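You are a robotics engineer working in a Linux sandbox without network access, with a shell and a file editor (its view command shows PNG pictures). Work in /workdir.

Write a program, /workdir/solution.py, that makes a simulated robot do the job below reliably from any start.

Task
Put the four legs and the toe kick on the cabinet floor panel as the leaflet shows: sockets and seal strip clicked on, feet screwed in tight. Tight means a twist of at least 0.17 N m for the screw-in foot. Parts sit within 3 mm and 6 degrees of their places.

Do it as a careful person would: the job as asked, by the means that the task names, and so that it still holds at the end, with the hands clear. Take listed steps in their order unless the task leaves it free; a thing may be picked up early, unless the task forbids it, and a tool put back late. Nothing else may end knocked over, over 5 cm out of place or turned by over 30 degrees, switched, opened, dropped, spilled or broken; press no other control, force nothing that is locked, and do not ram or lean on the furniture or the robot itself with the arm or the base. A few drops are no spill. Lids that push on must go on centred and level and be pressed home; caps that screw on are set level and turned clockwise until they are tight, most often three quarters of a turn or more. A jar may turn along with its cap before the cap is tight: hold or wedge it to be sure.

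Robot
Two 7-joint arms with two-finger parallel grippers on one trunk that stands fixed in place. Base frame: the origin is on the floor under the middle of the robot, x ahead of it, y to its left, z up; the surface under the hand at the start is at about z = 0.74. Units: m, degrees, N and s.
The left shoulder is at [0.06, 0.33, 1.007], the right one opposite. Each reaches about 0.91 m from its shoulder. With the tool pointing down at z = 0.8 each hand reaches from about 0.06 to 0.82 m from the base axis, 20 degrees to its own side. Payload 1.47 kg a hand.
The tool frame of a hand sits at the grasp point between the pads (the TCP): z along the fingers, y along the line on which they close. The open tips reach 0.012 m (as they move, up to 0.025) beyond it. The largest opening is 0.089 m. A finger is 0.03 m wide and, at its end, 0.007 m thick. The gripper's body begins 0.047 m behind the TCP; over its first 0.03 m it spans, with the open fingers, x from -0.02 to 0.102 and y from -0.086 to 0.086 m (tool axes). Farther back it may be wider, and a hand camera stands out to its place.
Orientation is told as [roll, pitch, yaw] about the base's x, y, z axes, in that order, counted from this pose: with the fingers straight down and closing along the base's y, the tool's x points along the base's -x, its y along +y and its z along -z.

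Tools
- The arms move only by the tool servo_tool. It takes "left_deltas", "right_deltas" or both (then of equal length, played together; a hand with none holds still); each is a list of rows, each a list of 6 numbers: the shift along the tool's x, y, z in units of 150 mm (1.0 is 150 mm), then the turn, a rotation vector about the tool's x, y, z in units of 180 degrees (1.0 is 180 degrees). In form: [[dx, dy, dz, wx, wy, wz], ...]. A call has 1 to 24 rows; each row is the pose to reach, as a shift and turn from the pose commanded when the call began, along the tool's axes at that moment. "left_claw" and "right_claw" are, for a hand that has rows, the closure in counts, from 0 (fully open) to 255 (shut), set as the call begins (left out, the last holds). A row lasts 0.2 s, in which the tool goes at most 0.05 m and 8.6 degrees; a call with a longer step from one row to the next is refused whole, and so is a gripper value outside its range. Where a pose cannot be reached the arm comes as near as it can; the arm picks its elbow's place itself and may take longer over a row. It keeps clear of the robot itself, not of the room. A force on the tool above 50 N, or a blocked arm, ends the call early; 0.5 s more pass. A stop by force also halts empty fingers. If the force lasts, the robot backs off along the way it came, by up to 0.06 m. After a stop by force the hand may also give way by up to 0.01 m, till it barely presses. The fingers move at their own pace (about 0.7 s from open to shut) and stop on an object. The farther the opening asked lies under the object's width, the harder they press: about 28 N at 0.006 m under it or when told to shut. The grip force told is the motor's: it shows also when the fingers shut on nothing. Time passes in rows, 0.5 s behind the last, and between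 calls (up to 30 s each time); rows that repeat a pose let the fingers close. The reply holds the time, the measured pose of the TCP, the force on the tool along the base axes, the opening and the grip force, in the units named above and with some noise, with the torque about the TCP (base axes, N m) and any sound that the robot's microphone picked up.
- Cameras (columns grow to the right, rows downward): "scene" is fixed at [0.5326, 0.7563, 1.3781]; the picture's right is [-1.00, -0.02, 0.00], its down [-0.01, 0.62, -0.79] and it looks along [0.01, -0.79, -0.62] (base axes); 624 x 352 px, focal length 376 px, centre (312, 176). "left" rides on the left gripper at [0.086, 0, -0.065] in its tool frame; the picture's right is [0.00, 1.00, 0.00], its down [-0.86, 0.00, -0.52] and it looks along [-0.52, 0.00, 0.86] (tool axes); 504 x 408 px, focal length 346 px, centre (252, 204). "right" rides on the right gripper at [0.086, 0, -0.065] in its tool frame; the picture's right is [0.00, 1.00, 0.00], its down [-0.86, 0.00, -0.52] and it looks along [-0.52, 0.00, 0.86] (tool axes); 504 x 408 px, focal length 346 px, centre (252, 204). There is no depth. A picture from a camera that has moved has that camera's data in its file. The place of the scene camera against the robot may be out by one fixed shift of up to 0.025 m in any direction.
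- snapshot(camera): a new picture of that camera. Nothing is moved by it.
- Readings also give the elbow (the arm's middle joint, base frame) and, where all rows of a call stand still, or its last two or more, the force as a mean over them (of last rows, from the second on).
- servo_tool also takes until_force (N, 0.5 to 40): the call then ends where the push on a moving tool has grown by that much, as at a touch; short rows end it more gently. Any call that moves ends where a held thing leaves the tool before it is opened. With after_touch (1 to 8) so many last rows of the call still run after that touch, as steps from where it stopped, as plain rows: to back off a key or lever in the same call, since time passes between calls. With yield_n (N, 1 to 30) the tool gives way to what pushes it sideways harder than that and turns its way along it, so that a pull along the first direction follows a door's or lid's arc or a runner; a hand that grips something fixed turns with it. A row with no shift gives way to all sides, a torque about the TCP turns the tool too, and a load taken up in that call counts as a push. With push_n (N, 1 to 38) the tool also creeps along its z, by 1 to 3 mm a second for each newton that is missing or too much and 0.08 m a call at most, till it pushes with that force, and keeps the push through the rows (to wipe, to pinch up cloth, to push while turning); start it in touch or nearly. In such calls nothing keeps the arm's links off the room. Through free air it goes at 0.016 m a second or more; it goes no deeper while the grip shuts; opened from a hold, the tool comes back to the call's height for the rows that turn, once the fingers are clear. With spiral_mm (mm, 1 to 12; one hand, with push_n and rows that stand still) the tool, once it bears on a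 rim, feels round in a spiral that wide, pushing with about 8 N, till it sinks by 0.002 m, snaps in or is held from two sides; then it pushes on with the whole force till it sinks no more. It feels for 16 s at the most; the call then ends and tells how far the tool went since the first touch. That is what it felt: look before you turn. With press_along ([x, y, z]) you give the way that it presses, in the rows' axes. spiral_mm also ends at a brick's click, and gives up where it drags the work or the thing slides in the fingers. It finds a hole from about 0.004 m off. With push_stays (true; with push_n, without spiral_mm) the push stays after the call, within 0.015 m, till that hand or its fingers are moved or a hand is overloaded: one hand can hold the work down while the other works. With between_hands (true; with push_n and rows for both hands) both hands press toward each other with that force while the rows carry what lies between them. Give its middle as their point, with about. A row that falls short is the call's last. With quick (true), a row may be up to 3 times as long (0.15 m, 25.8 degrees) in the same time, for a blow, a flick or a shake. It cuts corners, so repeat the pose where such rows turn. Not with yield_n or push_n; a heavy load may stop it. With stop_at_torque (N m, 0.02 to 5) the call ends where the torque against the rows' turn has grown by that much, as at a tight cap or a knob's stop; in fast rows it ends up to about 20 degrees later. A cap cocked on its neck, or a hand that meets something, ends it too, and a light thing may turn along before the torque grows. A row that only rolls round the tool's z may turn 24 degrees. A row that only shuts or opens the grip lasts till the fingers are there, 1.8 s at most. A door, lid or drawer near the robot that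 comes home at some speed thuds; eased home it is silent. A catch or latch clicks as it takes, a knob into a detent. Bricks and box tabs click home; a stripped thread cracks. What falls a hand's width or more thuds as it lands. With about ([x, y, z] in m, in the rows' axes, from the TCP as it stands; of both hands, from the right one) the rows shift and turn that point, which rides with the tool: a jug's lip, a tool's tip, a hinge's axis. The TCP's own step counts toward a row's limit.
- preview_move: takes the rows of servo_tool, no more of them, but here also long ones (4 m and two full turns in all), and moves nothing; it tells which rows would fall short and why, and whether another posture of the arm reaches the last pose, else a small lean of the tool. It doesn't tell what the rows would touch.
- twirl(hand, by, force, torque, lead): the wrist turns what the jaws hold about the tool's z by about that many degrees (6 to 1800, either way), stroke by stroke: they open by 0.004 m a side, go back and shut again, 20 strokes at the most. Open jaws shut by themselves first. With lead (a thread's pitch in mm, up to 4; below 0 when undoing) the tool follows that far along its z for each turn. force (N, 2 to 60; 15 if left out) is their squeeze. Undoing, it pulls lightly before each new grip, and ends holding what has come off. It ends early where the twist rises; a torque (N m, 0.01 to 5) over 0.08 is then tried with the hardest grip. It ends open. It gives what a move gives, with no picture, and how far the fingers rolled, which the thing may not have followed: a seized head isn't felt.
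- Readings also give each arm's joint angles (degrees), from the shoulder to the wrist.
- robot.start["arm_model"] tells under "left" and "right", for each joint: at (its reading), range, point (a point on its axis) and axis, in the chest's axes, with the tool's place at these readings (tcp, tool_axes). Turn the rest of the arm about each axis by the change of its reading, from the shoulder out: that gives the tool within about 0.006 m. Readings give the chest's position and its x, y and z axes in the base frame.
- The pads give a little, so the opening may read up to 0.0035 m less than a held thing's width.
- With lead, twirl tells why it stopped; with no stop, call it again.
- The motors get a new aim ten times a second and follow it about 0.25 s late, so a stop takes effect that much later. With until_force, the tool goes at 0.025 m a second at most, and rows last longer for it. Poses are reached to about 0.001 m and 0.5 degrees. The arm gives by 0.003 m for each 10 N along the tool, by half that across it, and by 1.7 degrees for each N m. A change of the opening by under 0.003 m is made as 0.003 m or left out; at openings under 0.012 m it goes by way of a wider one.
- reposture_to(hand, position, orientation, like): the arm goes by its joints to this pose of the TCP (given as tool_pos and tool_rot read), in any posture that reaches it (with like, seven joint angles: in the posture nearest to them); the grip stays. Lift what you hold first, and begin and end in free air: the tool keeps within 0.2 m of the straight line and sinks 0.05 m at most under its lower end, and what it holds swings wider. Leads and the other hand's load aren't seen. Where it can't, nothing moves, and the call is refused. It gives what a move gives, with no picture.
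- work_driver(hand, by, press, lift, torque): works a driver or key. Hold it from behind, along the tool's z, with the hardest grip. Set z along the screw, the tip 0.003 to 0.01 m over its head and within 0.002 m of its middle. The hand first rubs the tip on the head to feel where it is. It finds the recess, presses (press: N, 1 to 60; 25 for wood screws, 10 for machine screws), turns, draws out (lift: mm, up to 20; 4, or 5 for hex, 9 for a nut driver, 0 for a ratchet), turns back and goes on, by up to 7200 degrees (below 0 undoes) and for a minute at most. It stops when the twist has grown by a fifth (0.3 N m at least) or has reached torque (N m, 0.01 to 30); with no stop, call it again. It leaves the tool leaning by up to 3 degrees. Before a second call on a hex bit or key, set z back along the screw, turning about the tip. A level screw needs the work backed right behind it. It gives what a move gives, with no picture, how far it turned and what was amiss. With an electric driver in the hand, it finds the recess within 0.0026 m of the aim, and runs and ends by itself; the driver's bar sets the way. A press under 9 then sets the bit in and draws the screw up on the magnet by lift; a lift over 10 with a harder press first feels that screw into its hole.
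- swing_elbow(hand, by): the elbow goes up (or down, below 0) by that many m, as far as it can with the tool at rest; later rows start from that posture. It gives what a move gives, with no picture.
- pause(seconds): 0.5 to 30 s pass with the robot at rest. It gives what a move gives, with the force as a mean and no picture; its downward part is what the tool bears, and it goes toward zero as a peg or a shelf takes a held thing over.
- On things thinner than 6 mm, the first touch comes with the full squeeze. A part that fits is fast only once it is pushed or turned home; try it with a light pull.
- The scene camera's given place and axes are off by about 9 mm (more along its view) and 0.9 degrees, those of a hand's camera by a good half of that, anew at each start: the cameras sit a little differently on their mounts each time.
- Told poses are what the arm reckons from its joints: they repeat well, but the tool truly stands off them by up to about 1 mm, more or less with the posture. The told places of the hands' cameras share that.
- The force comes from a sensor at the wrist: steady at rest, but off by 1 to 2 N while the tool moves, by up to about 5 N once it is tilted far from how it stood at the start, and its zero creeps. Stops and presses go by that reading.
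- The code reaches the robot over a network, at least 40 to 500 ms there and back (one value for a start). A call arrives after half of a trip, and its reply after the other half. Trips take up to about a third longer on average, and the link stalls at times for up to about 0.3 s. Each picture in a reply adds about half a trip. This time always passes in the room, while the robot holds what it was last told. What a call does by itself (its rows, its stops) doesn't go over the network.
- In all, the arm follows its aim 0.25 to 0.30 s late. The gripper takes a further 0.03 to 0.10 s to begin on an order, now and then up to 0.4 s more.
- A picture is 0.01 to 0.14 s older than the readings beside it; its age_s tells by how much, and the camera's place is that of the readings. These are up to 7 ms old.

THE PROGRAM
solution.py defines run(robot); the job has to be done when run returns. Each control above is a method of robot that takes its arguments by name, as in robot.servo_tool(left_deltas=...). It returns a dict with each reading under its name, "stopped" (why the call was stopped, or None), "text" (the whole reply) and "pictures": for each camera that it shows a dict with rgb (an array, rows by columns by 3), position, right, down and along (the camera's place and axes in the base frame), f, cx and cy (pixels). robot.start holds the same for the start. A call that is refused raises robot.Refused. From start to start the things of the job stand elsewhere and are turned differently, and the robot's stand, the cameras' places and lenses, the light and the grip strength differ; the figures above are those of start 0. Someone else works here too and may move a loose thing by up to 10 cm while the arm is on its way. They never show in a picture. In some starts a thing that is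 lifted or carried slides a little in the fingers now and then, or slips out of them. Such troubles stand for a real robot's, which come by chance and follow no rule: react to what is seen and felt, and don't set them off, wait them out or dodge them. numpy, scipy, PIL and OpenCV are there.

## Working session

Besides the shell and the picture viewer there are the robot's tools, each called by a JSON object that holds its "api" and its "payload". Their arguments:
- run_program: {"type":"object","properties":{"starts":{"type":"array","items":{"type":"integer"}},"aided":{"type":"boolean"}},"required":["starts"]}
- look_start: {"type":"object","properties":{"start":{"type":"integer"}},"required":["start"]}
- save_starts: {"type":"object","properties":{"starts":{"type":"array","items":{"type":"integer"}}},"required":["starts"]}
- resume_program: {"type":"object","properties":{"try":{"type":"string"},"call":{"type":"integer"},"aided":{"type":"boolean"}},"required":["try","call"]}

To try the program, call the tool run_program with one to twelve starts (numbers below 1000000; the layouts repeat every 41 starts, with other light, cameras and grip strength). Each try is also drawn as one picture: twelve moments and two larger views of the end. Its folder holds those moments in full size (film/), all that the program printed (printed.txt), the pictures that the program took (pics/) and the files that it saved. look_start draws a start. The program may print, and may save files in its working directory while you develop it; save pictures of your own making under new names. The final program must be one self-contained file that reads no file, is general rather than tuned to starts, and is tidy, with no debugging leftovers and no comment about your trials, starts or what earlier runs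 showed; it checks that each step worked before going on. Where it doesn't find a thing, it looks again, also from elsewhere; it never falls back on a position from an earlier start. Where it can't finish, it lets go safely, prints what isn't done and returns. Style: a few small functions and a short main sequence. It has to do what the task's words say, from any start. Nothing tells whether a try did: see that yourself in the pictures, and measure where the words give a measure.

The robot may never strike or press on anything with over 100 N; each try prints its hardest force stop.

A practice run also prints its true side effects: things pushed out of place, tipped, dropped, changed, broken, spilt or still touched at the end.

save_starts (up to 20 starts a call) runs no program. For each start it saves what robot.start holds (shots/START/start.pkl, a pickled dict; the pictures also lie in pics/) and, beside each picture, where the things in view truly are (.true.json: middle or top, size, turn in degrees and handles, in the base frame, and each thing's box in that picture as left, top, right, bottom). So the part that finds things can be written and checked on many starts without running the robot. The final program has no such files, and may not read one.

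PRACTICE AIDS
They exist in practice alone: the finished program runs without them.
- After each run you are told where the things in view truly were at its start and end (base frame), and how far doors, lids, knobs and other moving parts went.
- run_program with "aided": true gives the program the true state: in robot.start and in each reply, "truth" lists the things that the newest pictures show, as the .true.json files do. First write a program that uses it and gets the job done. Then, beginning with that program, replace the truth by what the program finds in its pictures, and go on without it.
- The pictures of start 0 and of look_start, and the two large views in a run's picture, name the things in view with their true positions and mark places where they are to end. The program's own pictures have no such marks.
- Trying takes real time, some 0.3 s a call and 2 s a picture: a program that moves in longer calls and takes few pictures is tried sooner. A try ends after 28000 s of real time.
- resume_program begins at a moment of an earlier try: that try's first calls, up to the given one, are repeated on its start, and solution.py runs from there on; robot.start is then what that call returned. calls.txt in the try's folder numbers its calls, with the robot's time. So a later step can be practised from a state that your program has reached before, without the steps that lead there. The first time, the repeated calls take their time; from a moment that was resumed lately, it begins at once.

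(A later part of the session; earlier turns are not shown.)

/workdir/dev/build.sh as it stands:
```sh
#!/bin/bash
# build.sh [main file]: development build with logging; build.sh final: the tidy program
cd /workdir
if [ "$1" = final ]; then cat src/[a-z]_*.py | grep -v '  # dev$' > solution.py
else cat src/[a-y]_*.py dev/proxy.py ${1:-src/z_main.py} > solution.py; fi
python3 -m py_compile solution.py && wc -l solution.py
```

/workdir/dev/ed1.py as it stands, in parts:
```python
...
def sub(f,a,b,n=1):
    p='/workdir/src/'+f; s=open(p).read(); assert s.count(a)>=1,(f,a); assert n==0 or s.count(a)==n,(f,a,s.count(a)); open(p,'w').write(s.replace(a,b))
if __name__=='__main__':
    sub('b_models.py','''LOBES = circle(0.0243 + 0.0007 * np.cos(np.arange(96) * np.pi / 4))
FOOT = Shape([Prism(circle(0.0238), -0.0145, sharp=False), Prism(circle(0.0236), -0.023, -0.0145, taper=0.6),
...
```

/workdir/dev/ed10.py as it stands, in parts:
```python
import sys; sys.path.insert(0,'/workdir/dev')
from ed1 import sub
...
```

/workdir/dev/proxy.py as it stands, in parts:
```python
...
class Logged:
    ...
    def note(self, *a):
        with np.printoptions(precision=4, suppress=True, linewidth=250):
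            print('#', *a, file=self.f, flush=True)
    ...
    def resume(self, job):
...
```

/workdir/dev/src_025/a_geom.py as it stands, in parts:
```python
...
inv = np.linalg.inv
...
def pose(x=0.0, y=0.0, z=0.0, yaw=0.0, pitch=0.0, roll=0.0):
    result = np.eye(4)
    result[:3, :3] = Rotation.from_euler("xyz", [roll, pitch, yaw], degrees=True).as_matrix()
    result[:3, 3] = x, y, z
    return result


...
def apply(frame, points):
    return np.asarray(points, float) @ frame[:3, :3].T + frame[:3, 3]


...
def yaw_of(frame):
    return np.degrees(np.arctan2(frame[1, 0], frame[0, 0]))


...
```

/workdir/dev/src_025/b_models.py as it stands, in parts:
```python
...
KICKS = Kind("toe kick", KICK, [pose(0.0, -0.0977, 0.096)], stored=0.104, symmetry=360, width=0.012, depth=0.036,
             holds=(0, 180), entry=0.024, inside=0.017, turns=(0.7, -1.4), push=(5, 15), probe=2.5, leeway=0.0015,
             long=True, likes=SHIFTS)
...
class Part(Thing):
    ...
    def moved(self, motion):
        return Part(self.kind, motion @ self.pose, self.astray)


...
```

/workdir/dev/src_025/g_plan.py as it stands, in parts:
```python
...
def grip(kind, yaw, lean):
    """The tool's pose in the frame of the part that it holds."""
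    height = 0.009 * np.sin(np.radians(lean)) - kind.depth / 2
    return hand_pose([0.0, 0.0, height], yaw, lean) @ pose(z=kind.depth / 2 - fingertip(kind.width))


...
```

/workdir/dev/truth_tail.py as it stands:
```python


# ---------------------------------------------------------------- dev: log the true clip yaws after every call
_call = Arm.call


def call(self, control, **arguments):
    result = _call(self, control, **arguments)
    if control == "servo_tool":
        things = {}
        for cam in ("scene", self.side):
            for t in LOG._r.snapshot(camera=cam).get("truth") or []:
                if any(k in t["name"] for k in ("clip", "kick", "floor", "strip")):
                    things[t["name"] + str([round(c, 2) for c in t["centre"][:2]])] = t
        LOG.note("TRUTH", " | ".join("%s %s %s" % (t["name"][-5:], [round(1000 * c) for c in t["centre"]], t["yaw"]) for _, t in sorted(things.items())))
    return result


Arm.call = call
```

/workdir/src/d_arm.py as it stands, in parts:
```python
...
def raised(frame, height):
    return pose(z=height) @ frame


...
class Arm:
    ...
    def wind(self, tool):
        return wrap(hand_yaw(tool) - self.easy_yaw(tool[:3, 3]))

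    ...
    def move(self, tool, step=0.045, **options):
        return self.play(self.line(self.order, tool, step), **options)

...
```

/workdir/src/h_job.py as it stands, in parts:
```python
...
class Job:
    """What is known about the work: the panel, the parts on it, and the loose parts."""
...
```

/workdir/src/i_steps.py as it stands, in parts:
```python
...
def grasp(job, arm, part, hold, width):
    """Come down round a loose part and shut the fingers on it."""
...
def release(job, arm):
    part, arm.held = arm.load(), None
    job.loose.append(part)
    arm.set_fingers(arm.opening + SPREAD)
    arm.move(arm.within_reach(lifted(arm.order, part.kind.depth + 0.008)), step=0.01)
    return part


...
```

```bash
cd /workdir && cat > dev/main_slide.py <<'EOF'
EOF
cat src/z_main.py dev/truth_tail.py > dev/main_slide.py; cat >> dev/main_slide.py <<'EOF'


def run(robot):
    robot = Logged(robot)
    job = Job(robot)
    LOG.resume(job)
    arm = job.busy
    kick = job.mounted.pop().moved(job.panel)
    job.loose.append(kick)
    hold = grip(KICKS, 0, 0)
    if abs(arm.wind(kick.pose @ hold)) > 120:
        hold = grip(KICKS, 180, 0)
    grasp(job, arm, kick, hold, KICKS.width)
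    tool = raised(arm.order, 0.001)
    axes = pose(yaw=yaw_of(job.panel))
    for x, y in [(0, 0), (0, 1), (0, 2), (0, 0), (0, -1), (0, -2), (0, 0), (1, 0), (2, 0), (3, 0), (4, 0), (5, 0), (6, 0), (2, 0), (0, 0), (-1, 0), (-2, 0), (-3, 0), (-4, 0), (-5, 0), (-6, 0), (0, 0), (1, 0), (0, 0)]:
        arm.move(pose(*apply(axes, [x / 1000, y / 1000, 0])) @ tool, step=0.001)
        LOG.note("AT", x, y, np.round(1000 * apply(inv(axes), arm.tool[:3, 3] - tool[:3, 3]), 1), np.round(arm.force, 1))
    release(job, arm)
EOF
dev/resume.sh 025_start54 738 dev/main_slide.py
```

```text
1740 solution.py
```

{"api": "resume_program", "payload": {"try": "025_start54", "call": 738, "aided": true}}

```text
start 54: the program ran to its end; ended at 1513 s after 90 calls; force stops 0; side effects: none; picture: runs/027_start54/film.png
truly, at the start (base frame, m): cabinet floor panel middle [0.612, 0.117, 0.749], turned -97.0 degrees; leg tube middle [0.508, -0.127, 0.782], turned -90.0 degrees; leg tube middle [0.586, -0.127, 0.782], turned -90.0 degrees; leg tube middle [0.664, -0.127, 0.782], turned -90.0 degrees; leg tube middle [0.742, -0.127, 0.782], turned -90.0 degrees; toe kick clip middle [0.702, 0.435, 0.768], turned -92.0 degrees; toe kick clip middle [0.699, 0.345, 0.768], turned -92.0 degrees; toe kick middle [0.615, 0.515, 0.796], turned 178.0 degrees; leg socket middle [0.501, 0.442, 0.766], turned -92.0 degrees; screw-in foot middle [0.508, -0.207, 0.768], turned -90.0 degrees; leg socket middle [0.498, 0.352, 0.766], turned -92.0 degrees; screw-in foot middle [0.586, -0.207, 0.768], turned -90.0 degrees; leg socket middle [0.593, 0.438, 0.766], turned -92.0 degrees; screw-in foot middle [0.664, -0.207, 0.768], turned -90.0 degrees; leg socket middle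 [0.59, 0.349, 0.766], turned -92.0 degrees; screw-in foot middle [0.742, -0.207, 0.768], turned -90.0 degrees
truly, at the end (base frame, m): cabinet floor panel middle [0.612, 0.117, 0.749], turned -97.0 degrees; leg tube middle [0.699, 0.001, 0.8], turned -8.0 degrees; leg tube middle [0.57, 0.228, 0.8], turned 83.0 degrees; leg tube middle [0.724, 0.209, 0.8], turned -8.0 degrees; toe kick clip middle [0.564, 0.228, 0.79], turned -98.0 degrees; toe kick clip middle [0.539, 0.02, 0.79], turned -98.0 degrees; toe kick middle [0.52, 0.129, 0.806], turned -97.0 degrees; leg socket middle [0.545, 0.019, 0.765], turned -97.0 degrees; screw-in foot middle [0.699, 0.001, 0.836], turned 79.0 degrees; leg socket middle [0.699, 0.001, 0.764], turned -97.0 degrees; screw-in foot middle [0.57, 0.228, 0.836], turned -104.0 degrees; leg socket middle [0.57, 0.228, 0.764], turned 83.0 degrees; screw-in foot middle [0.724, 0.209, 0.836], turned 166.0 degrees; leg socket middle [0.724, 0.209, 0.764], turned -97.0 degrees; screw-in foot middle [0.545, 0.019, 0.836], turned 80.0 degrees; seal strip middle [0.625, -0.29, 0.774], turned 0.0 degrees
```

```bash
cd /workdir && r=$(ls runs | tail -1); grep -E "TRUTH|# AT" runs/$r/log.txt | sed -E 's/\| strip [^|]*//; s/# TRUTH//' | awk '/# AT/{print $0, last; next} {last=$0; if (NR<6) print}' | cut -c1-200
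```

```text
 panel [612, 117, 749] -97.0 |  clip [540, 20, 790] -98.0 |  clip [565, 229, 790] -98.0 |  kick [519, 129, 806] -97.0
 panel [612, 117, 749] -97.0 |  clip [540, 20, 790] -98.0 |  clip [565, 229, 790] -98.0 |  kick [519, 129, 806] -97.0
 panel [612, 117, 749] -97.0 |  clip [540, 20, 790] -98.0 |  clip [565, 229, 790] -98.0 |  kick [519, 129, 806] -97.0
 panel [612, 117, 749] -97.0 |  clip [540, 20, 790] -98.0 |  clip [565, 229, 790] -98.0 |  kick [519, 129, 806] -97.0
 panel [612, 117, 749] -97.0 |  clip [540, 20, 790] -98.0 |  clip [564, 229, 790] -97.0 |  kick [520, 128, 807] -96.0
# AT 0 0 [0.9 0.3 0.1] [ 0.1 -1.1 -0.4]  panel [612, 117, 749] -97.0 |  clip [540, 20, 790] -98.0 |  clip [564, 229, 790] -97.0 |  kick [520, 128, 807] -96.0
# AT 0 1 [ 0.2  1.1 -0.1] [ 0.1 -1.5 -0.2]  panel [612, 117, 749] -97.0 |  clip [540, 20, 790] -98.0 |  clip [565, 228, 790] -97.0 |  kick [521, 129, 807] -97.0
# AT 0 2 [-0.   1.6  0.3] [-1.2 -1.7 -0.2]  panel [612, 117, 749] -97.0 |  clip [540, 20, 790] -98.0 |  clip [565, 228, 790] -97.0 |  kick [521, 129, 807] -97.0
# AT 0 0 [ 0.3  0.3 -0.4] [ 0.1 -1.6 -0.1]  panel [612, 117, 749] -97.0 |  clip [540, 20, 790] -98.0 |  clip [565, 228, 790] -97.0 |  kick [520, 129, 807] -97.0
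# AT 0 -1 [ 0.  -1.1  0.1] [ 0.5 -1.3 -0.1]  panel [612, 117, 749] -97.0 |  clip [540, 20, 790] -99.0 |  clip [564, 229, 790] -97.0 |  kick [519, 129, 807] -96.0
# AT 0 -2 [ 0.2 -1.4  0.5] [ 1.2 -0.9 -0.1]  panel [612, 117, 749] -97.0 |  clip [539, 20, 790] -98.0 |  clip [564, 229, 790] -97.0 |  kick [518, 129, 808] -97.0
# AT 0 0 [-0.2 -0.6 -0.4] [ 0.4 -0.9 -0.2]  panel [612, 117, 749] -97.0 |  clip [539, 20, 790] -98.0 |  clip [564, 229, 790] -97.0 |  kick [519, 129, 807] -97.0
# AT 1 0 [ 0.6 -0.3 -0.3] [ 0.6 -1.1  0.1]  panel [612, 117, 749] -97.0 |  clip [539, 20, 790] -98.0 |  clip [564, 229, 790] -97.0 |  kick [519, 128, 807] -97.0
# AT 2 0 [ 2.2  0.7 -0.1] [ 0.5 -1.4  0. ]  panel [612, 117, 749] -97.0 |  clip [540, 19, 790] -96.0 |  clip [564, 228, 790] -96.0 |  kick [520, 127, 807] -97.0
# AT 3 0 [ 2.8 -0.2 -0. ] [ 0.3 -1.6  0.1]  panel [612, 117, 749] -97.0 |  clip [540, 19, 790] -96.0 |  clip [564, 228, 790] -96.0 |  kick [519, 126, 807] -97.0
# AT 4 0 [3.6 0.3 0.3] [ 0.3 -1.7 -0.2]  panel [612, 117, 749] -97.0 |  clip [539, 19, 790] -95.0 |  clip [564, 228, 790] -94.0 |  kick [519, 125, 807] -97.0
# AT 5 0 [ 5.1 -0.   0.2] [ 0.5 -1.1  0. ]  panel [612, 117, 749] -97.0 |  clip [539, 19, 790] -92.0 |  clip [564, 228, 790] -92.0 |  kick [519, 124, 807] -97.0
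# AT 6 0 [5.5 0.  0.6] [ 0.6 -1.1 -0.1]  panel [612, 117, 749] -97.0 |  clip [540, 19, 790] -91.0 |  clip [564, 227, 790] -91.0 |  kick [519, 123, 808] -97.0
# AT 2 0 [ 2.5 -0.4 -0.2] [ 0.2 -1.4 -0.3]  panel [612, 117, 749] -97.0 |  clip [539, 19, 790] -94.0 |  clip [564, 228, 790] -93.0 |  kick [519, 127, 807] -97.0
# AT 0 0 [0.8 0.1 0.1] [ 0.6 -1.2 -0.5]  panel [612, 117, 749] -97.0 |  clip [539, 20, 790] -96.0 |  clip [564, 229, 790] -95.0 |  kick [520, 128, 807] -97.0
# AT -1 0 [-1.   0.3  0.1] [ 0.7 -1.2 -0.2]  panel [612, 117, 749] -97.0 |  clip [539, 20, 790] -98.0 |  clip [564, 229, 790] -97.0 |  kick [520, 129, 807] -97.0
# AT -2 0 [-1.6 -0.2 -0. ] [ 0.5 -1.  -0.3]  panel [612, 117, 749] -97.0 |  clip [539, 20, 790] -100.0 |  clip [564, 229, 790] -99.0 |  kick [520, 130, 807] -97.0
# AT -3 0 [-2.9  0.2  0.4] [ 0.2 -1.5 -0.4]  panel [612, 117, 749] -97.0 |  clip [540, 20, 790] -102.0 |  clip [564, 229, 790] -101.0 |  kick [520, 132, 807] -97.0
# AT -4 0 [-3.6 -0.3 -0.5] [ 0.4 -1.4  0.1]  panel [612, 117, 749] -97.0 |  clip [539, 21, 790] -103.0 |  clip [564, 230, 790] -102.0 |  kick [520, 133, 807] -97.0
# AT -5 0 [-4.2 -0.  -0.2] [-0.4 -3.9 -0.1]  panel [612, 117, 749] -97.0 |  clip [539, 21, 790] -103.0 |  clip [564, 230, 790] -103.0 |  kick [520, 133, 807] -97.0
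# AT -6 0 [-4.6  0.1  0.4] [ 0.4 -5.2 -0.4]  panel [612, 117, 749] -97.0 |  clip [539, 21, 791] -103.0 |  clip [565, 230, 790] -103.0 |  kick [520, 133, 807] -97.0
# AT 0 0 [-0.8 -0.   0.2] [ 0.4 -1.1 -0.4]  panel [612, 117, 749] -97.0 |  clip [539, 21, 790] -102.0 |  clip [564, 229, 790] -101.0 |  kick [520, 130, 807] -97.0
# AT 1 0 [ 0.9  0.1 -0.4] [ 0.4 -1.  -0.4]  panel [612, 117, 749] -97.0 |  clip [539, 20, 790] -98.0 |  clip [564, 228, 790] -98.0 |  kick [519, 128, 807] -97.0
# AT 0 0 [-0.5  0.4 -0.1] [ 0.6 -1.3 -0.5]  panel [612, 117, 749] -97.0 |  clip [539, 20, 790] -98.0 |  clip [564, 228, 790] -98.0 |  kick [520, 129, 807] -97.0
```

```bash
cd /workdir && python3 - <<'EOF'
import sys; sys.path.insert(0,'/workdir/dev')
from ed1 import sub
sub('b_models.py','probe=2.5, leeway=0.0015,','probe=2.5, leeway=0.0012,')
EOF
dev/build.sh; for r in runs/0*; do grep -q "for practice" $r/log.txt 2>/dev/null || grep -h "TROUBLE" $r/log.txt 2>/dev/null | sort -u | sed "s|^|$(basename $r) |"; done | awk '$1>="015"' | cut -d' ' -f4- | sort | uniq -c | sort -rn | head -30; ls runs | cut -d_ -f1 | uniq -c | tr '\n' ' '; grep -l "kick slipped" runs/*/log.txt
```

```text
1702 solution.py
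      4 the fingers shut to 0.000 m on the clip
      3 the socket slipped out of the fingers
      2 the seal strip does not sit right in its place
      2 the panel is not where it was
      2 the foot slipped out of the fingers
      1 the tube slipped out of the fingers
      1 the tube does not go in
      1 the socket is not seen between the fingers
      1 the socket does not go in
      1 the seal strip does not go in
      1 the foot is not where it was
      1 the foot is not seen in its place
      1 the fingers shut to 0.050 m on the clip
      1 the fingers shut to 0.000 m on the tube
      1 the fingers met something on the way down to the foot
      1 the fingers met something on the way down to the clip
      1 the clip slipped out of the fingers
      1 the clip does not sit right in its place
      1 servo_tool was refused: row 1 steps farther than a row can; nothing moved
      1 reposture_to was refused: it found no way there; nothing moved
      1 no tube is found that can be taken
      1 no seal strip is found that can be taken
      1 002       1 004       1 005       1 006       1 007       1 008       1 009       1 010      10 011       3 012       1 013       3 014       6 015       1 016       1 017       1 018      12 019      10 020       2 021      12 022      12 023      12 024      12 025       1 026       1 027 
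```

```bash
cd /workdir && rm -rf dev/src_028 && cp -r src dev/src_028 && dev/build.sh && python3 dev/undef.py solution.py | head -20; tail -5 solution.py
```

```text
1702 solution.py
unused local eye in edges
unused local points in gaps
unused local z in on_legs
unused local z in spun
unused local frame in near
unused local tool in fingers
unused local shape in fingers
unused local across in edge_errors
unused local change in line
unused local sink in turn
unused local axis in turn
UNDEFINED LOG in calibrate
unused local face in calibrate
unused local shape in matches
UNDEFINED LOG in find_standing
unused local grid in plastic_map
unused local spins in attitudes
unused local views in stray_matches
unused local masks in stray_matches
unused local swept in strain
        for kind in filter(job.vacant, KINDS):
            print(f"Not done: {len(job.vacant(kind))} x {kind.name}.")
    for step in free_hand, Job.park:
        with contextlib.suppress(Trouble):
            step(job)
```

{"api": "run_program", "payload": {"starts": [63,22,104,67,82,88,90,93,96,99,101,103]}}

```text
start 63: the program ran to its end; ended at 1478 s after 832 calls; force stops 0; side effects: none; picture: runs/028_start63/film.png
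truly, at the start (base frame, m): cabinet floor panel middle [0.604, 0.096, 0.749], turned 178.0 degrees; leg tube middle [0.508, -0.127, 0.782], turned -90.0 degrees; leg tube middle [0.586, -0.127, 0.782], turned -90.0 degrees; leg tube middle [0.664, -0.127, 0.782], turned -90.0 degrees; leg tube middle [0.742, -0.127, 0.782], turned -90.0 degrees; toe kick clip middle [0.697, 0.423, 0.768], turned -91.0 degrees; toe kick clip middle [0.696, 0.333, 0.768], turned -91.0 degrees; toe kick middle [0.609, 0.501, 0.796], turned 179.0 degrees; leg socket middle [0.496, 0.426, 0.766], turned -91.0 degrees; screw-in foot middle [0.508, -0.207, 0.768], turned -90.0 degrees; leg socket middle [0.495, 0.336, 0.766], turned -91.0 degrees; screw-in foot middle [0.586, -0.207, 0.768], turned -90.0 degrees; leg socket middle [0.588, 0.425, 0.766], turned -91.0 degrees; screw-in foot middle [0.664, -0.207, 0.768], turned -90.0 degrees; leg socket middle [0.587, 0.335, 0.766], turned -91.0 degrees; screw-in foot middle [0.742, -0.207, 0.768], turned -90.0 degrees
truly, at the end (base frame, m): cabinet floor panel middle [0.603, 0.096, 0.749], turned 178.0 degrees; leg tube middle [0.703, -0.008, 0.8], turned -93.0 degrees; leg tube middle [0.71, 0.147, 0.8], turned -3.0 degrees; leg tube middle [0.493, 0.0, 0.8], turned -93.0 degrees; leg tube middle [0.499, 0.155, 0.8], turned -3.0 degrees; toe kick clip middle [0.5, 0.16, 0.79], turned 176.0 degrees; toe kick clip middle [0.71, 0.152, 0.79], turned 177.0 degrees; toe kick middle [0.607, 0.189, 0.806], turned 178.0 degrees; leg socket middle [0.71, 0.147, 0.764], turned -2.0 degrees; screw-in foot middle [0.703, -0.008, 0.837], turned 86.0 degrees; leg socket middle [0.703, -0.008, 0.765], turned 178.0 degrees; screw-in foot middle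 [0.71, 0.147, 0.836], turned 173.0 degrees; leg socket middle [0.494, 0.0, 0.765], turned 178.0 degrees; screw-in foot middle [0.493, 0.0, 0.836], turned 79.0 degrees; leg socket middle [0.5, 0.155, 0.765], turned -2.0 degrees; screw-in foot middle [0.498, 0.155, 0.837], turned -9.0 degrees
Trying again: the clip slipped out of the fingers.
All parts are in their places.

start 22: the program ran to its end; ended at 1409 s after 783 calls; force stops 0; side effects: none; picture: runs/028_start22/film.png
truly, at the start (base frame, m): cabinet floor panel middle [0.604, 0.096, 0.749], turned 178.0 degrees; leg tube middle [0.508, -0.127, 0.782], turned -90.0 degrees; leg tube middle [0.586, -0.127, 0.782], turned -90.0 degrees; leg tube middle [0.664, -0.127, 0.782], turned -90.0 degrees; leg tube middle [0.742, -0.127, 0.782], turned -90.0 degrees; toe kick clip middle [0.697, 0.423, 0.768], turned -91.0 degrees; toe kick clip middle [0.696, 0.333, 0.768], turned -91.0 degrees; toe kick middle [0.609, 0.501, 0.796], turned 179.0 degrees; leg socket middle [0.496, 0.426, 0.766], turned -91.0 degrees; screw-in foot middle [0.508, -0.207, 0.768], turned -90.0 degrees; leg socket middle [0.495, 0.336, 0.766], turned -91.0 degrees; screw-in foot middle [0.586, -0.207, 0.768], turned -90.0 degrees; leg socket middle [0.588, 0.425, 0.766], turned -91.0 degrees; screw-in foot middle [0.664, -0.207, 0.768], turned -90.0 degrees; leg socket middle [0.587, 0.335, 0.766], turned -91.0 degrees; screw-in foot middle [0.742, -0.207, 0.768], turned -90.0 degrees
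truly, at the end (base frame, m): cabinet floor panel middle [0.604, 0.096, 0.749], turned 178.0 degrees; leg tube middle [0.705, -0.008, 0.8], turned -93.0 degrees; leg tube middle [0.711, 0.147, 0.8], turned -3.0 degrees; leg tube middle [0.495, 0.0, 0.8], turned -93.0 degrees; leg tube middle [0.501, 0.155, 0.8], turned -3.0 degrees; toe kick clip middle [0.501, 0.161, 0.79], turned 179.0 degrees; toe kick clip middle [0.711, 0.153, 0.79], turned 180.0 degrees; toe kick middle [0.606, 0.189, 0.806], turned 178.0 degrees; leg socket middle [0.711, 0.147, 0.764], turned -2.0 degrees; screw-in foot middle [0.705, -0.008, 0.836], turned 83.0 degrees; leg socket middle [0.705, -0.008, 0.764], turned 178.0 degrees; screw-in foot middle [0.711, 0.147, 0.836], turned 173.0 degrees; leg socket middle [0.495, 0.0, 0.765], turned 178.0 degrees; screw-in foot middle [0.495, 0.0, 0.836], turned 80.0 degrees; leg socket middle [0.501, 0.155, 0.765], turned -2.0 degrees; screw-in foot middle [0.501, 0.155, 0.836], turned -103.0 degrees
All parts are in their places.

start 104: the program ran to its end; ended at 1293 s after 764 calls; force stops 0; side effects: none; picture: runs/028_start104/film.png
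truly, at the start (base frame, m): cabinet floor panel middle [0.604, 0.096, 0.749], turned 178.0 degrees; leg tube middle [0.508, -0.127, 0.782], turned -90.0 degrees; leg tube middle [0.586, -0.127, 0.782], turned -90.0 degrees; leg tube middle [0.664, -0.127, 0.782], turned -90.0 degrees; leg tube middle [0.742, -0.127, 0.782], turned -90.0 degrees; toe kick clip middle [0.697, 0.423, 0.768], turned -91.0 degrees; toe kick clip middle [0.696, 0.333, 0.768], turned -91.0 degrees; toe kick middle [0.609, 0.501, 0.796], turned 179.0 degrees; leg socket middle [0.496, 0.426, 0.766], turned -91.0 degrees; screw-in foot middle [0.508, -0.207, 0.768], turned -90.0 degrees; leg socket middle [0.495, 0.336, 0.766], turned -91.0 degrees; screw-in foot middle [0.586, -0.207, 0.768], turned -90.0 degrees; leg socket middle [0.588, 0.425, 0.766], turned -91.0 degrees; screw-in foot middle [0.664, -0.207, 0.768], turned -90.0 degrees; leg socket middle [0.587, 0.335, 0.766], turned -91.0 degrees; screw-in foot middle [0.742, -0.207, 0.768], turned -90.0 degrees
truly, at the end (base frame, m): cabinet floor panel middle [0.603, 0.096, 0.749], turned 178.0 degrees; leg tube middle [0.704, -0.007, 0.8], turned -93.0 degrees; leg tube middle [0.71, 0.147, 0.8], turned -3.0 degrees; leg tube middle [0.494, 0.0, 0.8], turned -93.0 degrees; leg tube middle [0.5, 0.155, 0.8], turned -3.0 degrees; toe kick clip middle [0.5, 0.161, 0.79], turned 178.0 degrees; toe kick clip middle [0.71, 0.153, 0.79], turned 178.0 degrees; toe kick middle [0.606, 0.19, 0.806], turned 178.0 degrees; leg socket middle [0.71, 0.147, 0.764], turned -2.0 degrees; screw-in foot middle [0.704, -0.007, 0.836], turned 80.0 degrees; leg socket middle [0.704, -0.007, 0.765], turned 178.0 degrees; screw-in foot middle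 [0.71, 0.147, 0.836], turned 172.0 degrees; leg socket middle [0.495, 0.0, 0.765], turned 178.0 degrees; screw-in foot middle [0.494, 0.0, 0.836], turned 83.0 degrees; leg socket middle [0.5, 0.155, 0.765], turned -2.0 degrees; screw-in foot middle [0.5, 0.155, 0.836], turned -97.0 degrees
All parts are in their places.

start 67: the program ran to its end; ended at 1442 s after 764 calls; force stops 0; side effects: none; picture: runs/028_start67/film.png
truly, at the start (base frame, m): cabinet floor panel middle [0.579, 0.011, 0.749], turned -83.0 degrees; leg tube middle [0.458, -0.227, 0.782], turned -90.0 degrees; leg tube middle [0.536, -0.227, 0.782], turned -90.0 degrees; leg tube middle [0.614, -0.227, 0.782], turned -90.0 degrees; leg tube middle [0.692, -0.227, 0.782], turned -90.0 degrees; toe kick clip middle [0.671, 0.345, 0.768], turned -95.0 degrees; toe kick clip middle [0.664, 0.255, 0.768], turned -95.0 degrees; toe kick middle [0.589, 0.429, 0.796], turned 175.0 degrees; leg socket middle [0.471, 0.361, 0.766], turned -95.0 degrees; screw-in foot middle [0.458, -0.307, 0.768], turned -90.0 degrees; leg socket middle [0.463, 0.271, 0.766], turned -95.0 degrees; screw-in foot middle [0.536, -0.307, 0.768], turned -90.0 degrees; leg socket middle [0.562, 0.353, 0.766], turned -95.0 degrees; screw-in foot middle [0.614, -0.307, 0.768], turned -90.0 degrees; leg socket middle [0.555, 0.264, 0.766], turned -95.0 degrees; screw-in foot middle [0.692, -0.307, 0.768], turned -90.0 degrees
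truly, at the end (base frame, m): cabinet floor panel middle [0.579, 0.011, 0.749], turned -83.0 degrees; leg tube middle [0.691, -0.082, 0.8], turned -84.0 degrees; leg tube middle [0.666, 0.127, 0.8], turned 6.0 degrees; leg tube middle [0.512, 0.109, 0.8], turned 96.0 degrees; leg tube middle [0.536, -0.099, 0.8], turned 97.0 degrees; toe kick clip middle [0.53, -0.1, 0.79], turned -87.0 degrees; toe kick clip middle [0.507, 0.109, 0.79], turned -87.0 degrees; toe kick middle [0.486, 0.003, 0.806], turned -84.0 degrees; leg socket middle [0.537, -0.099, 0.765], turned -83.0 degrees; screw-in foot middle [0.666, 0.127, 0.836], turned -179.0 degrees; leg socket middle [0.691, -0.082, 0.764], turned -83.0 degrees; screw-in foot middle [0.512, 0.109, 0.836], turned 178.0 degrees; screw-in foot middle [0.536, -0.099, 0.836], turned 2.0 degrees; leg socket middle [0.512, 0.109, 0.765], turned -83.0 degrees; screw-in foot middle [0.691, -0.082, 0.836], turned 89.0 degrees; seal strip middle [0.481, 0.002, 0.853], turned 96.0 degrees
All parts are in their places.

start 82: the program ran to its end; ended at 1369 s after 759 calls; force stops 0; side effects: none; picture: runs/028_start82/film.png
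truly, at the start (base frame, m): cabinet floor panel middle [0.589, -0.009, 0.749], turned -92.0 degrees; leg tube middle [0.458, -0.227, 0.782], turned -90.0 degrees; leg tube middle [0.536, -0.227, 0.782], turned -90.0 degrees; leg tube middle [0.614, -0.227, 0.782], turned -90.0 degrees; leg tube middle [0.692, -0.227, 0.782], turned -90.0 degrees; toe kick clip middle [0.663, 0.303, 0.768], turned -94.0 degrees; toe kick clip middle [0.657, 0.214, 0.768], turned -94.0 degrees; toe kick middle [0.58, 0.387, 0.796], turned 176.0 degrees; leg socket middle [0.463, 0.318, 0.766], turned -94.0 degrees; screw-in foot middle [0.458, -0.307, 0.768], turned -90.0 degrees; leg socket middle [0.456, 0.228, 0.766], turned -94.0 degrees; screw-in foot middle [0.536, -0.307, 0.768], turned -90.0 degrees; leg socket middle [0.554, 0.311, 0.766], turned -94.0 degrees; screw-in foot middle [0.614, -0.307, 0.768], turned -90.0 degrees; leg socket middle [0.548, 0.221, 0.766], turned -94.0 degrees; screw-in foot middle [0.692, -0.307, 0.768], turned -90.0 degrees
truly, at the end (base frame, m): cabinet floor panel middle [0.589, -0.009, 0.749], turned -92.0 degrees; leg tube middle [0.693, 0.093, 0.8], turned 87.0 degrees; leg tube middle [0.531, -0.112, 0.8], turned -93.0 degrees; leg tube middle [0.686, -0.117, 0.8], turned -93.0 degrees; leg tube middle [0.538, 0.098, 0.8], turned 88.0 degrees; toe kick clip middle [0.525, -0.112, 0.79], turned -94.0 degrees; toe kick clip middle [0.532, 0.098, 0.79], turned -93.0 degrees; toe kick middle [0.496, -0.005, 0.806], turned -92.0 degrees; leg socket middle [0.531, -0.112, 0.764], turned -92.0 degrees; screw-in foot middle [0.693, 0.093, 0.836], turned 171.0 degrees; leg socket middle [0.686, -0.117, 0.764], turned 88.0 degrees; screw-in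 foot middle [0.538, 0.098, 0.836], turned 170.0 degrees; leg socket middle [0.693, 0.093, 0.765], turned 88.0 degrees; screw-in foot middle [0.686, -0.117, 0.836], turned 83.0 degrees; leg socket middle [0.538, 0.098, 0.764], turned -92.0 degrees; screw-in foot middle [0.531, -0.112, 0.836], turned 53.0 degrees
All parts are in their places.

start 88: the program ran to its end; ended at 1501 s after 791 calls; force stops 0; side effects: none; picture: runs/028_start88/film.png
truly, at the start (base frame, m): cabinet floor panel middle [0.62, 0.0, 0.749], turned -90.0 degrees; leg tube middle [0.513, -0.218, 0.782], turned -92.0 degrees; leg tube middle [0.591, -0.221, 0.782], turned -92.0 degrees; leg tube middle [0.669, -0.224, 0.782], turned -92.0 degrees; leg tube middle [0.747, -0.227, 0.782], turned -92.0 degrees; toe kick clip middle [0.705, 0.33, 0.768], turned -83.0 degrees; toe kick clip middle [0.717, 0.24, 0.768], turned -83.0 degrees; toe kick middle [0.608, 0.395, 0.796], turned -173.0 degrees; leg socket middle [0.506, 0.305, 0.766], turned -83.0 degrees; screw-in foot middle [0.51, -0.298, 0.768], turned -92.0 degrees; leg socket middle [0.517, 0.215, 0.766], turned -83.0 degrees; screw-in foot middle [0.588, -0.301, 0.768], turned -92.0 degrees; leg socket middle [0.597, 0.316, 0.766], turned -83.0 degrees; screw-in foot middle [0.666, -0.304, 0.768], turned -92.0 degrees; leg socket middle [0.609, 0.227, 0.766], turned -83.0 degrees; screw-in foot middle [0.744, -0.307, 0.768], turned -92.0 degrees
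truly, at the end (base frame, m): cabinet floor panel middle [0.621, -0.001, 0.749], turned -90.0 degrees; leg tube middle [0.721, 0.105, 0.8], turned -1.0 degrees; leg tube middle [0.721, -0.106, 0.8], turned 179.0 degrees; leg tube middle [0.565, -0.105, 0.8], turned -90.0 degrees; leg tube middle [0.566, 0.105, 0.8], turned -1.0 degrees; toe kick clip middle [0.559, -0.105, 0.79], turned -90.0 degrees; toe kick clip middle [0.56, 0.104, 0.79], turned -89.0 degrees; toe kick middle [0.526, 0.0, 0.806], turned -90.0 degrees; leg socket middle [0.566, 0.105, 0.765], turned 90.0 degrees; screw-in foot middle [0.721, 0.105, 0.836], turned 171.0 degrees; leg socket middle [0.721, -0.106, 0.765], turned -90.0 degrees; screw-in foot middle [0.721, -0.106, 0.836], turned 171.0 degrees; leg socket middle [0.566, -0.106, 0.765], turned -90.0 degrees; screw-in foot middle [0.566, 0.105, 0.836], turned 172.0 degrees; leg socket middle [0.721, 0.105, 0.764], turned -90.0 degrees; screw-in foot middle [0.565, -0.105, 0.836], turned -7.0 degrees
Trying again: the fingers shut to 0.000 m on the clip.
All parts are in their places.

start 90: the program ran to its end; ended at 1622 s after 753 calls; force stops 0; side effects: none; picture: runs/028_start90/film.png
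truly, at the start (base frame, m): cabinet floor panel middle [0.615, 0.002, 0.749], turned -94.0 degrees; leg tube middle [0.508, -0.227, 0.782], turned -90.0 degrees; leg tube middle [0.586, -0.227, 0.782], turned -90.0 degrees; leg tube middle [0.664, -0.227, 0.782], turned -90.0 degrees; leg tube middle [0.742, -0.227, 0.782], turned -90.0 degrees; toe kick clip middle [0.706, 0.337, 0.768], turned -85.0 degrees; toe kick clip middle [0.714, 0.248, 0.768], turned -85.0 degrees; toe kick middle [0.611, 0.406, 0.796], turned -175.0 degrees; leg socket middle [0.506, 0.32, 0.766], turned -85.0 degrees; screw-in foot middle [0.508, -0.307, 0.768], turned -90.0 degrees; leg socket middle [0.514, 0.23, 0.766], turned -85.0 degrees; screw-in foot middle [0.586, -0.307, 0.768], turned -90.0 degrees; leg socket middle [0.598, 0.328, 0.766], turned -85.0 degrees; screw-in foot middle [0.664, -0.307, 0.768], turned -90.0 degrees; leg socket middle [0.606, 0.238, 0.766], turned -85.0 degrees; screw-in foot middle [0.742, -0.307, 0.768], turned -90.0 degrees
truly, at the end (base frame, m): cabinet floor panel middle [0.616, 0.002, 0.749], turned -95.0 degrees; leg tube middle [0.724, 0.098, 0.8], turned -6.0 degrees; leg tube middle [0.57, 0.11, 0.8], turned 85.0 degrees; leg tube middle [0.707, -0.111, 0.8], turned -96.0 degrees; leg tube middle [0.553, -0.099, 0.8], turned -95.0 degrees; toe kick clip middle [0.547, -0.098, 0.79], turned -93.0 degrees; toe kick clip middle [0.564, 0.111, 0.79], turned -94.0 degrees; toe kick middle [0.524, 0.008, 0.806], turned -95.0 degrees; leg socket middle [0.569, 0.111, 0.765], turned 85.0 degrees; screw-in foot middle [0.724, 0.098, 0.836], turned 170.0 degrees; leg socket middle [0.707, -0.111, 0.764], turned -95.0 degrees; screw-in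 foot middle [0.553, -0.099, 0.836], turned -102.0 degrees; leg socket middle [0.553, -0.099, 0.764], turned -95.0 degrees; screw-in foot middle [0.57, 0.11, 0.836], turned 169.0 degrees; leg socket middle [0.724, 0.098, 0.764], turned -95.0 degrees; screw-in foot middle [0.707, -0.111, 0.836], turned 77.0 degrees
All parts are in their places.

start 93: the program ran to its end; ended at 1305 s after 724 calls; force stops 0; side effects: none; picture: runs/028_start93/film.png
truly, at the start (base frame, m): cabinet floor panel middle [0.615, 0.007, 0.749], turned -91.0 degrees; leg tube middle [0.508, -0.227, 0.782], turned -90.0 degrees; leg tube middle [0.586, -0.227, 0.782], turned -90.0 degrees; leg tube middle [0.664, -0.227, 0.782], turned -90.0 degrees; leg tube middle [0.742, -0.227, 0.782], turned -90.0 degrees; toe kick clip middle [0.696, 0.336, 0.768], turned -88.0 degrees; toe kick clip middle [0.699, 0.246, 0.768], turned -88.0 degrees; toe kick middle [0.605, 0.41, 0.796], turned -178.0 degrees; leg socket middle [0.496, 0.33, 0.766], turned -88.0 degrees; screw-in foot middle [0.508, -0.307, 0.768], turned -90.0 degrees; leg socket middle [0.499, 0.24, 0.766], turned -88.0 degrees; screw-in foot middle [0.586, -0.307, 0.768], turned -90.0 degrees; leg socket middle [0.588, 0.333, 0.766], turned -88.0 degrees; screw-in foot middle [0.664, -0.307, 0.768], turned -90.0 degrees; leg socket middle [0.59, 0.243, 0.766], turned -88.0 degrees; screw-in foot middle [0.742, -0.307, 0.768], turned -90.0 degrees
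truly, at the end (base frame, m): cabinet floor panel middle [0.616, 0.007, 0.749], turned -91.0 degrees; leg tube middle [0.718, 0.11, 0.8], turned -2.0 degrees; leg tube middle [0.713, -0.1, 0.8], turned 178.0 degrees; leg tube middle [0.559, -0.097, 0.8], turned -91.0 degrees; leg tube middle [0.563, 0.113, 0.8], turned 88.0 degrees; toe kick clip middle [0.553, -0.097, 0.79], turned -91.0 degrees; toe kick clip middle [0.557, 0.113, 0.79], turned -91.0 degrees; toe kick middle [0.522, 0.008, 0.806], turned -91.0 degrees; leg socket middle [0.563, 0.113, 0.765], turned 89.0 degrees; screw-in foot middle [0.718, 0.11, 0.836], turned 171.0 degrees; leg socket middle [0.713, -0.1, 0.764], turned -91.0 degrees; screw-in foot middle [0.563, 0.113, 0.836], turned -96.0 degrees; leg socket middle [0.559, -0.097, 0.765], turned -91.0 degrees; screw-in foot middle [0.713, -0.1, 0.836], turned 171.0 degrees; leg socket middle [0.718, 0.11, 0.765], turned -91.0 degrees; screw-in foot middle [0.559, -0.097, 0.836], turned 84.0 degrees
All parts are in their places.

start 96: the program ran to its end; ended at 1340 s after 737 calls; force stops 0; side effects: none; picture: runs/028_start96/film.png
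truly, at the start (base frame, m): cabinet floor panel middle [0.548, 0.048, 0.749], turned -89.0 degrees; leg tube middle [0.458, -0.177, 0.782], turned -90.0 degrees; leg tube middle [0.536, -0.177, 0.782], turned -90.0 degrees; leg tube middle [0.614, -0.177, 0.782], turned -90.0 degrees; leg tube middle [0.692, -0.177, 0.782], turned -90.0 degrees; toe kick clip middle [0.663, 0.363, 0.768], turned -89.0 degrees; toe kick clip middle [0.665, 0.273, 0.768], turned -89.0 degrees; toe kick middle [0.572, 0.438, 0.796], turned -179.0 degrees; leg socket middle [0.393, 0.374, 0.757], turned -90.0 degrees; screw-in foot middle [0.458, -0.257, 0.768], turned -90.0 degrees; leg socket middle [0.465, 0.268, 0.766], turned -89.0 degrees; screw-in foot middle [0.536, -0.257, 0.768], turned -90.0 degrees; leg socket middle [0.554, 0.36, 0.766], turned -89.0 degrees; screw-in foot middle [0.614, -0.257, 0.768], turned -90.0 degrees; leg socket middle [0.557, 0.27, 0.766], turned -89.0 degrees; screw-in foot middle [0.692, -0.257, 0.768], turned -90.0 degrees
truly, at the end (base frame, m): cabinet floor panel middle [0.548, 0.048, 0.749], turned -89.0 degrees; leg tube middle [0.646, 0.155, 0.8], turned 0.0 degrees; leg tube middle [0.491, 0.152, 0.8], turned 90.0 degrees; leg tube middle [0.494, -0.058, 0.8], turned 90.0 degrees; toe kick clip middle [0.488, -0.058, 0.79], turned -93.0 degrees; toe kick clip middle [0.485, 0.152, 0.79], turned -93.0 degrees; toe kick middle [0.454, 0.048, 0.806], turned -89.0 degrees; leg socket middle [0.649, -0.055, 0.765], turned -89.0 degrees; screw-in foot middle [0.646, 0.155, 0.836], turned 173.0 degrees; leg socket middle [0.491, 0.152, 0.764], turned -89.0 degrees; screw-in foot middle [0.649, -0.055, 0.836], turned 172.0 degrees;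 leg socket middle [0.646, 0.155, 0.765], turned 91.0 degrees; screw-in foot middle [0.491, 0.152, 0.836], turned -97.0 degrees; leg socket middle [0.494, -0.058, 0.764], turned 91.0 degrees; screw-in foot middle [0.494, -0.058, 0.836], turned -5.0 degrees; seal strip middle [0.45, 0.048, 0.853], turned 91.0 degrees
All parts are in their places.

start 99: the program ran to its end; ended at 1503 s after 772 calls; force stops 0; side effects: none; picture: runs/028_start99/film.png
truly, at the start (base frame, m): cabinet floor panel middle [0.46, 0.049, 0.749], turned -94.0 degrees; leg tube middle [0.364, -0.186, 0.782], turned -93.0 degrees; leg tube middle [0.442, -0.19, 0.782], turned -93.0 degrees; leg tube middle [0.52, -0.194, 0.782], turned -93.0 degrees; leg tube middle [0.598, -0.198, 0.782], turned -93.0 degrees; toe kick clip middle [0.571, 0.368, 0.768], turned -96.0 degrees; toe kick clip middle [0.562, 0.278, 0.768], turned -96.0 degrees; toe kick middle [0.49, 0.454, 0.796], turned 174.0 degrees; leg socket middle [0.371, 0.389, 0.766], turned -96.0 degrees; screw-in foot middle [0.36, -0.266, 0.768], turned -93.0 degrees; leg socket middle [0.362, 0.299, 0.766], turned -96.0 degrees; screw-in foot middle [0.438, -0.27, 0.768], turned -93.0 degrees; leg socket middle [0.463, 0.379, 0.766], turned -96.0 degrees; screw-in foot middle [0.516, -0.274, 0.768], turned -93.0 degrees; leg socket middle [0.453, 0.29, 0.766], turned -96.0 degrees; screw-in foot middle [0.594, -0.278, 0.768], turned -93.0 degrees
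truly, at the end (base frame, m): cabinet floor panel middle [0.46, 0.049, 0.749], turned -94.0 degrees; leg tube middle [0.412, 0.158, 0.8], turned 85.0 degrees; leg tube middle [0.399, -0.052, 0.8], turned -95.0 degrees; leg tube middle [0.567, 0.148, 0.8], turned -5.0 degrees; toe kick clip middle [0.406, 0.158, 0.79], turned -94.0 degrees; toe kick clip middle [0.393, -0.052, 0.79], turned -95.0 degrees; toe kick middle [0.367, 0.056, 0.806], turned -93.0 degrees; leg socket middle [0.553, -0.062, 0.765], turned -94.0 degrees; screw-in foot middle [0.412, 0.158, 0.836], turned 171.0 degrees; leg socket middle [0.412, 0.158, 0.764], turned -94.0 degrees; screw-in foot middle [0.567, 0.148, 0.836], turned 174.0 degrees; leg socket middle [0.567, 0.148, 0.765], turned 86.0 degrees; screw-in foot middle [0.399, -0.052, 0.836], turned 79.0 degrees; leg socket middle [0.399, -0.052, 0.764], turned 86.0 degrees; seal strip middle [0.363, 0.057, 0.853], turned 87.0 degrees; socket board middle [0.481, 0.367, 0.75], turned -96.0 degrees
Trying again: the fingers shut to 0.000 m on the clip.
All parts are in their places.

start 101: the program ran to its end; ended at 1724 s after 850 calls; force stops 0; side effects: none; picture: runs/028_start101/film.png
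truly, at the start (base frame, m): cabinet floor panel middle [0.578, 0.108, 0.749], turned -87.0 degrees; leg tube middle [0.458, -0.127, 0.782], turned -90.0 degrees; leg tube middle [0.536, -0.127, 0.782], turned -90.0 degrees; leg tube middle [0.614, -0.127, 0.782], turned -90.0 degrees; leg tube middle [0.692, -0.127, 0.782], turned -90.0 degrees; toe kick clip middle [0.674, 0.445, 0.768], turned -88.0 degrees; toe kick clip middle [0.677, 0.355, 0.768], turned -88.0 degrees; toe kick middle [0.582, 0.519, 0.796], turned -178.0 degrees; leg socket middle [0.473, 0.438, 0.766], turned -88.0 degrees; screw-in foot middle [0.458, -0.207, 0.768], turned -90.0 degrees; leg socket middle [0.476, 0.348, 0.766], turned -88.0 degrees; screw-in foot middle [0.536, -0.207, 0.768], turned -90.0 degrees; leg socket middle [0.565, 0.442, 0.766], turned -88.0 degrees; screw-in foot middle [0.614, -0.207, 0.768], turned -90.0 degrees; leg socket middle [0.568, 0.352, 0.766], turned -88.0 degrees; screw-in foot middle [0.692, -0.207, 0.768], turned -90.0 degrees
truly, at the end (base frame, m): cabinet floor panel middle [0.579, 0.108, 0.749], turned -87.0 degrees; leg tube middle [0.519, 0.211, 0.8], turned 92.0 degrees; leg tube middle [0.684, 0.008, 0.8], turned 2.0 degrees; leg tube middle [0.674, 0.218, 0.8], turned 2.0 degrees; leg tube middle [0.529, 0.001, 0.8], turned 92.0 degrees; toe kick clip middle [0.514, 0.21, 0.79], turned -87.0 degrees; toe kick clip middle [0.524, 0.0, 0.79], turned -87.0 degrees; toe kick middle [0.486, 0.104, 0.806], turned -87.0 degrees; leg socket middle [0.674, 0.218, 0.765], turned 93.0 degrees; screw-in foot middle [0.684, 0.008, 0.836], turned 85.0 degrees; leg socket middle [0.684, 0.008, 0.764], turned -87.0 degrees; screw-in foot middle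 [0.519, 0.211, 0.836], turned -95.0 degrees; leg socket middle [0.529, 0.001, 0.765], turned -87.0 degrees; screw-in foot middle [0.674, 0.218, 0.836], turned 177.0 degrees; leg socket middle [0.519, 0.211, 0.764], turned -87.0 degrees; screw-in foot middle [0.529, 0.001, 0.836], turned 86.0 degrees
Trying again: the socket slipped out of the fingers.
Trying again: the fingers shut to 0.000 m on the socket.
All parts are in their places.

start 103: the program ran to its end; ended at 1405 s after 785 calls; force stops 0; side effects: none; picture: runs/028_start103/film.png
truly, at the start (base frame, m): cabinet floor panel middle [0.62, 0.0, 0.749], turned -90.0 degrees; leg tube middle [0.511, -0.214, 0.782], turned -93.0 degrees; leg tube middle [0.667, -0.224, 0.782], turned -93.0 degrees; leg tube middle [0.744, -0.228, 0.782], turned -93.0 degrees; toe kick clip middle [0.716, 0.32, 0.768], turned -97.0 degrees; toe kick clip middle [0.705, 0.231, 0.768], turned -97.0 degrees; toe kick middle [0.637, 0.407, 0.796], turned 173.0 degrees; leg socket middle [0.516, 0.344, 0.766], turned -97.0 degrees; screw-in foot middle [0.506, -0.294, 0.768], turned -93.0 degrees; leg socket middle [0.505, 0.255, 0.766], turned -97.0 degrees; screw-in foot middle [0.584, -0.299, 0.768], turned -93.0 degrees; leg socket middle [0.608, 0.333, 0.766], turned -97.0 degrees; screw-in foot middle [0.662, -0.303, 0.768], turned -93.0 degrees; leg socket middle [0.597, 0.244, 0.766], turned -97.0 degrees; screw-in foot middle [0.74, -0.308, 0.768], turned -93.0 degrees; seal strip middle [0.618, -0.384, 0.774], turned -3.0 degrees
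truly, at the end (base frame, m): cabinet floor panel middle [0.621, 0.0, 0.749], turned -90.0 degrees; leg tube middle [0.721, 0.105, 0.8], turned -1.0 degrees; leg tube middle [0.566, -0.106, 0.8], turned -90.0 degrees; leg tube middle [0.721, -0.106, 0.8], turned 179.0 degrees; leg tube middle [0.566, 0.105, 0.8], turned 90.0 degrees; toe kick clip middle [0.56, 0.105, 0.79], turned -90.0 degrees; toe kick clip middle [0.56, -0.106, 0.79], turned -90.0 degrees; toe kick middle [0.528, 0.0, 0.806], turned -90.0 degrees; leg socket middle [0.566, 0.105, 0.764], turned 90.0 degrees; screw-in foot middle [0.721, 0.105, 0.836], turned 173.0 degrees; leg socket middle [0.721, -0.106, 0.765], turned -90.0 degrees; screw-in foot middle [0.566, 0.105, 0.836], turned -96.0 degrees; leg socket middle [0.566, -0.105, 0.764], turned -90.0 degrees; screw-in foot middle [0.721, -0.107, 0.837], turned 172.0 degrees; leg socket middle [0.721, 0.105, 0.764], turned -90.0 degrees; screw-in foot middle [0.566, -0.106, 0.836], turned 83.0 degrees
All parts are in their places.
```

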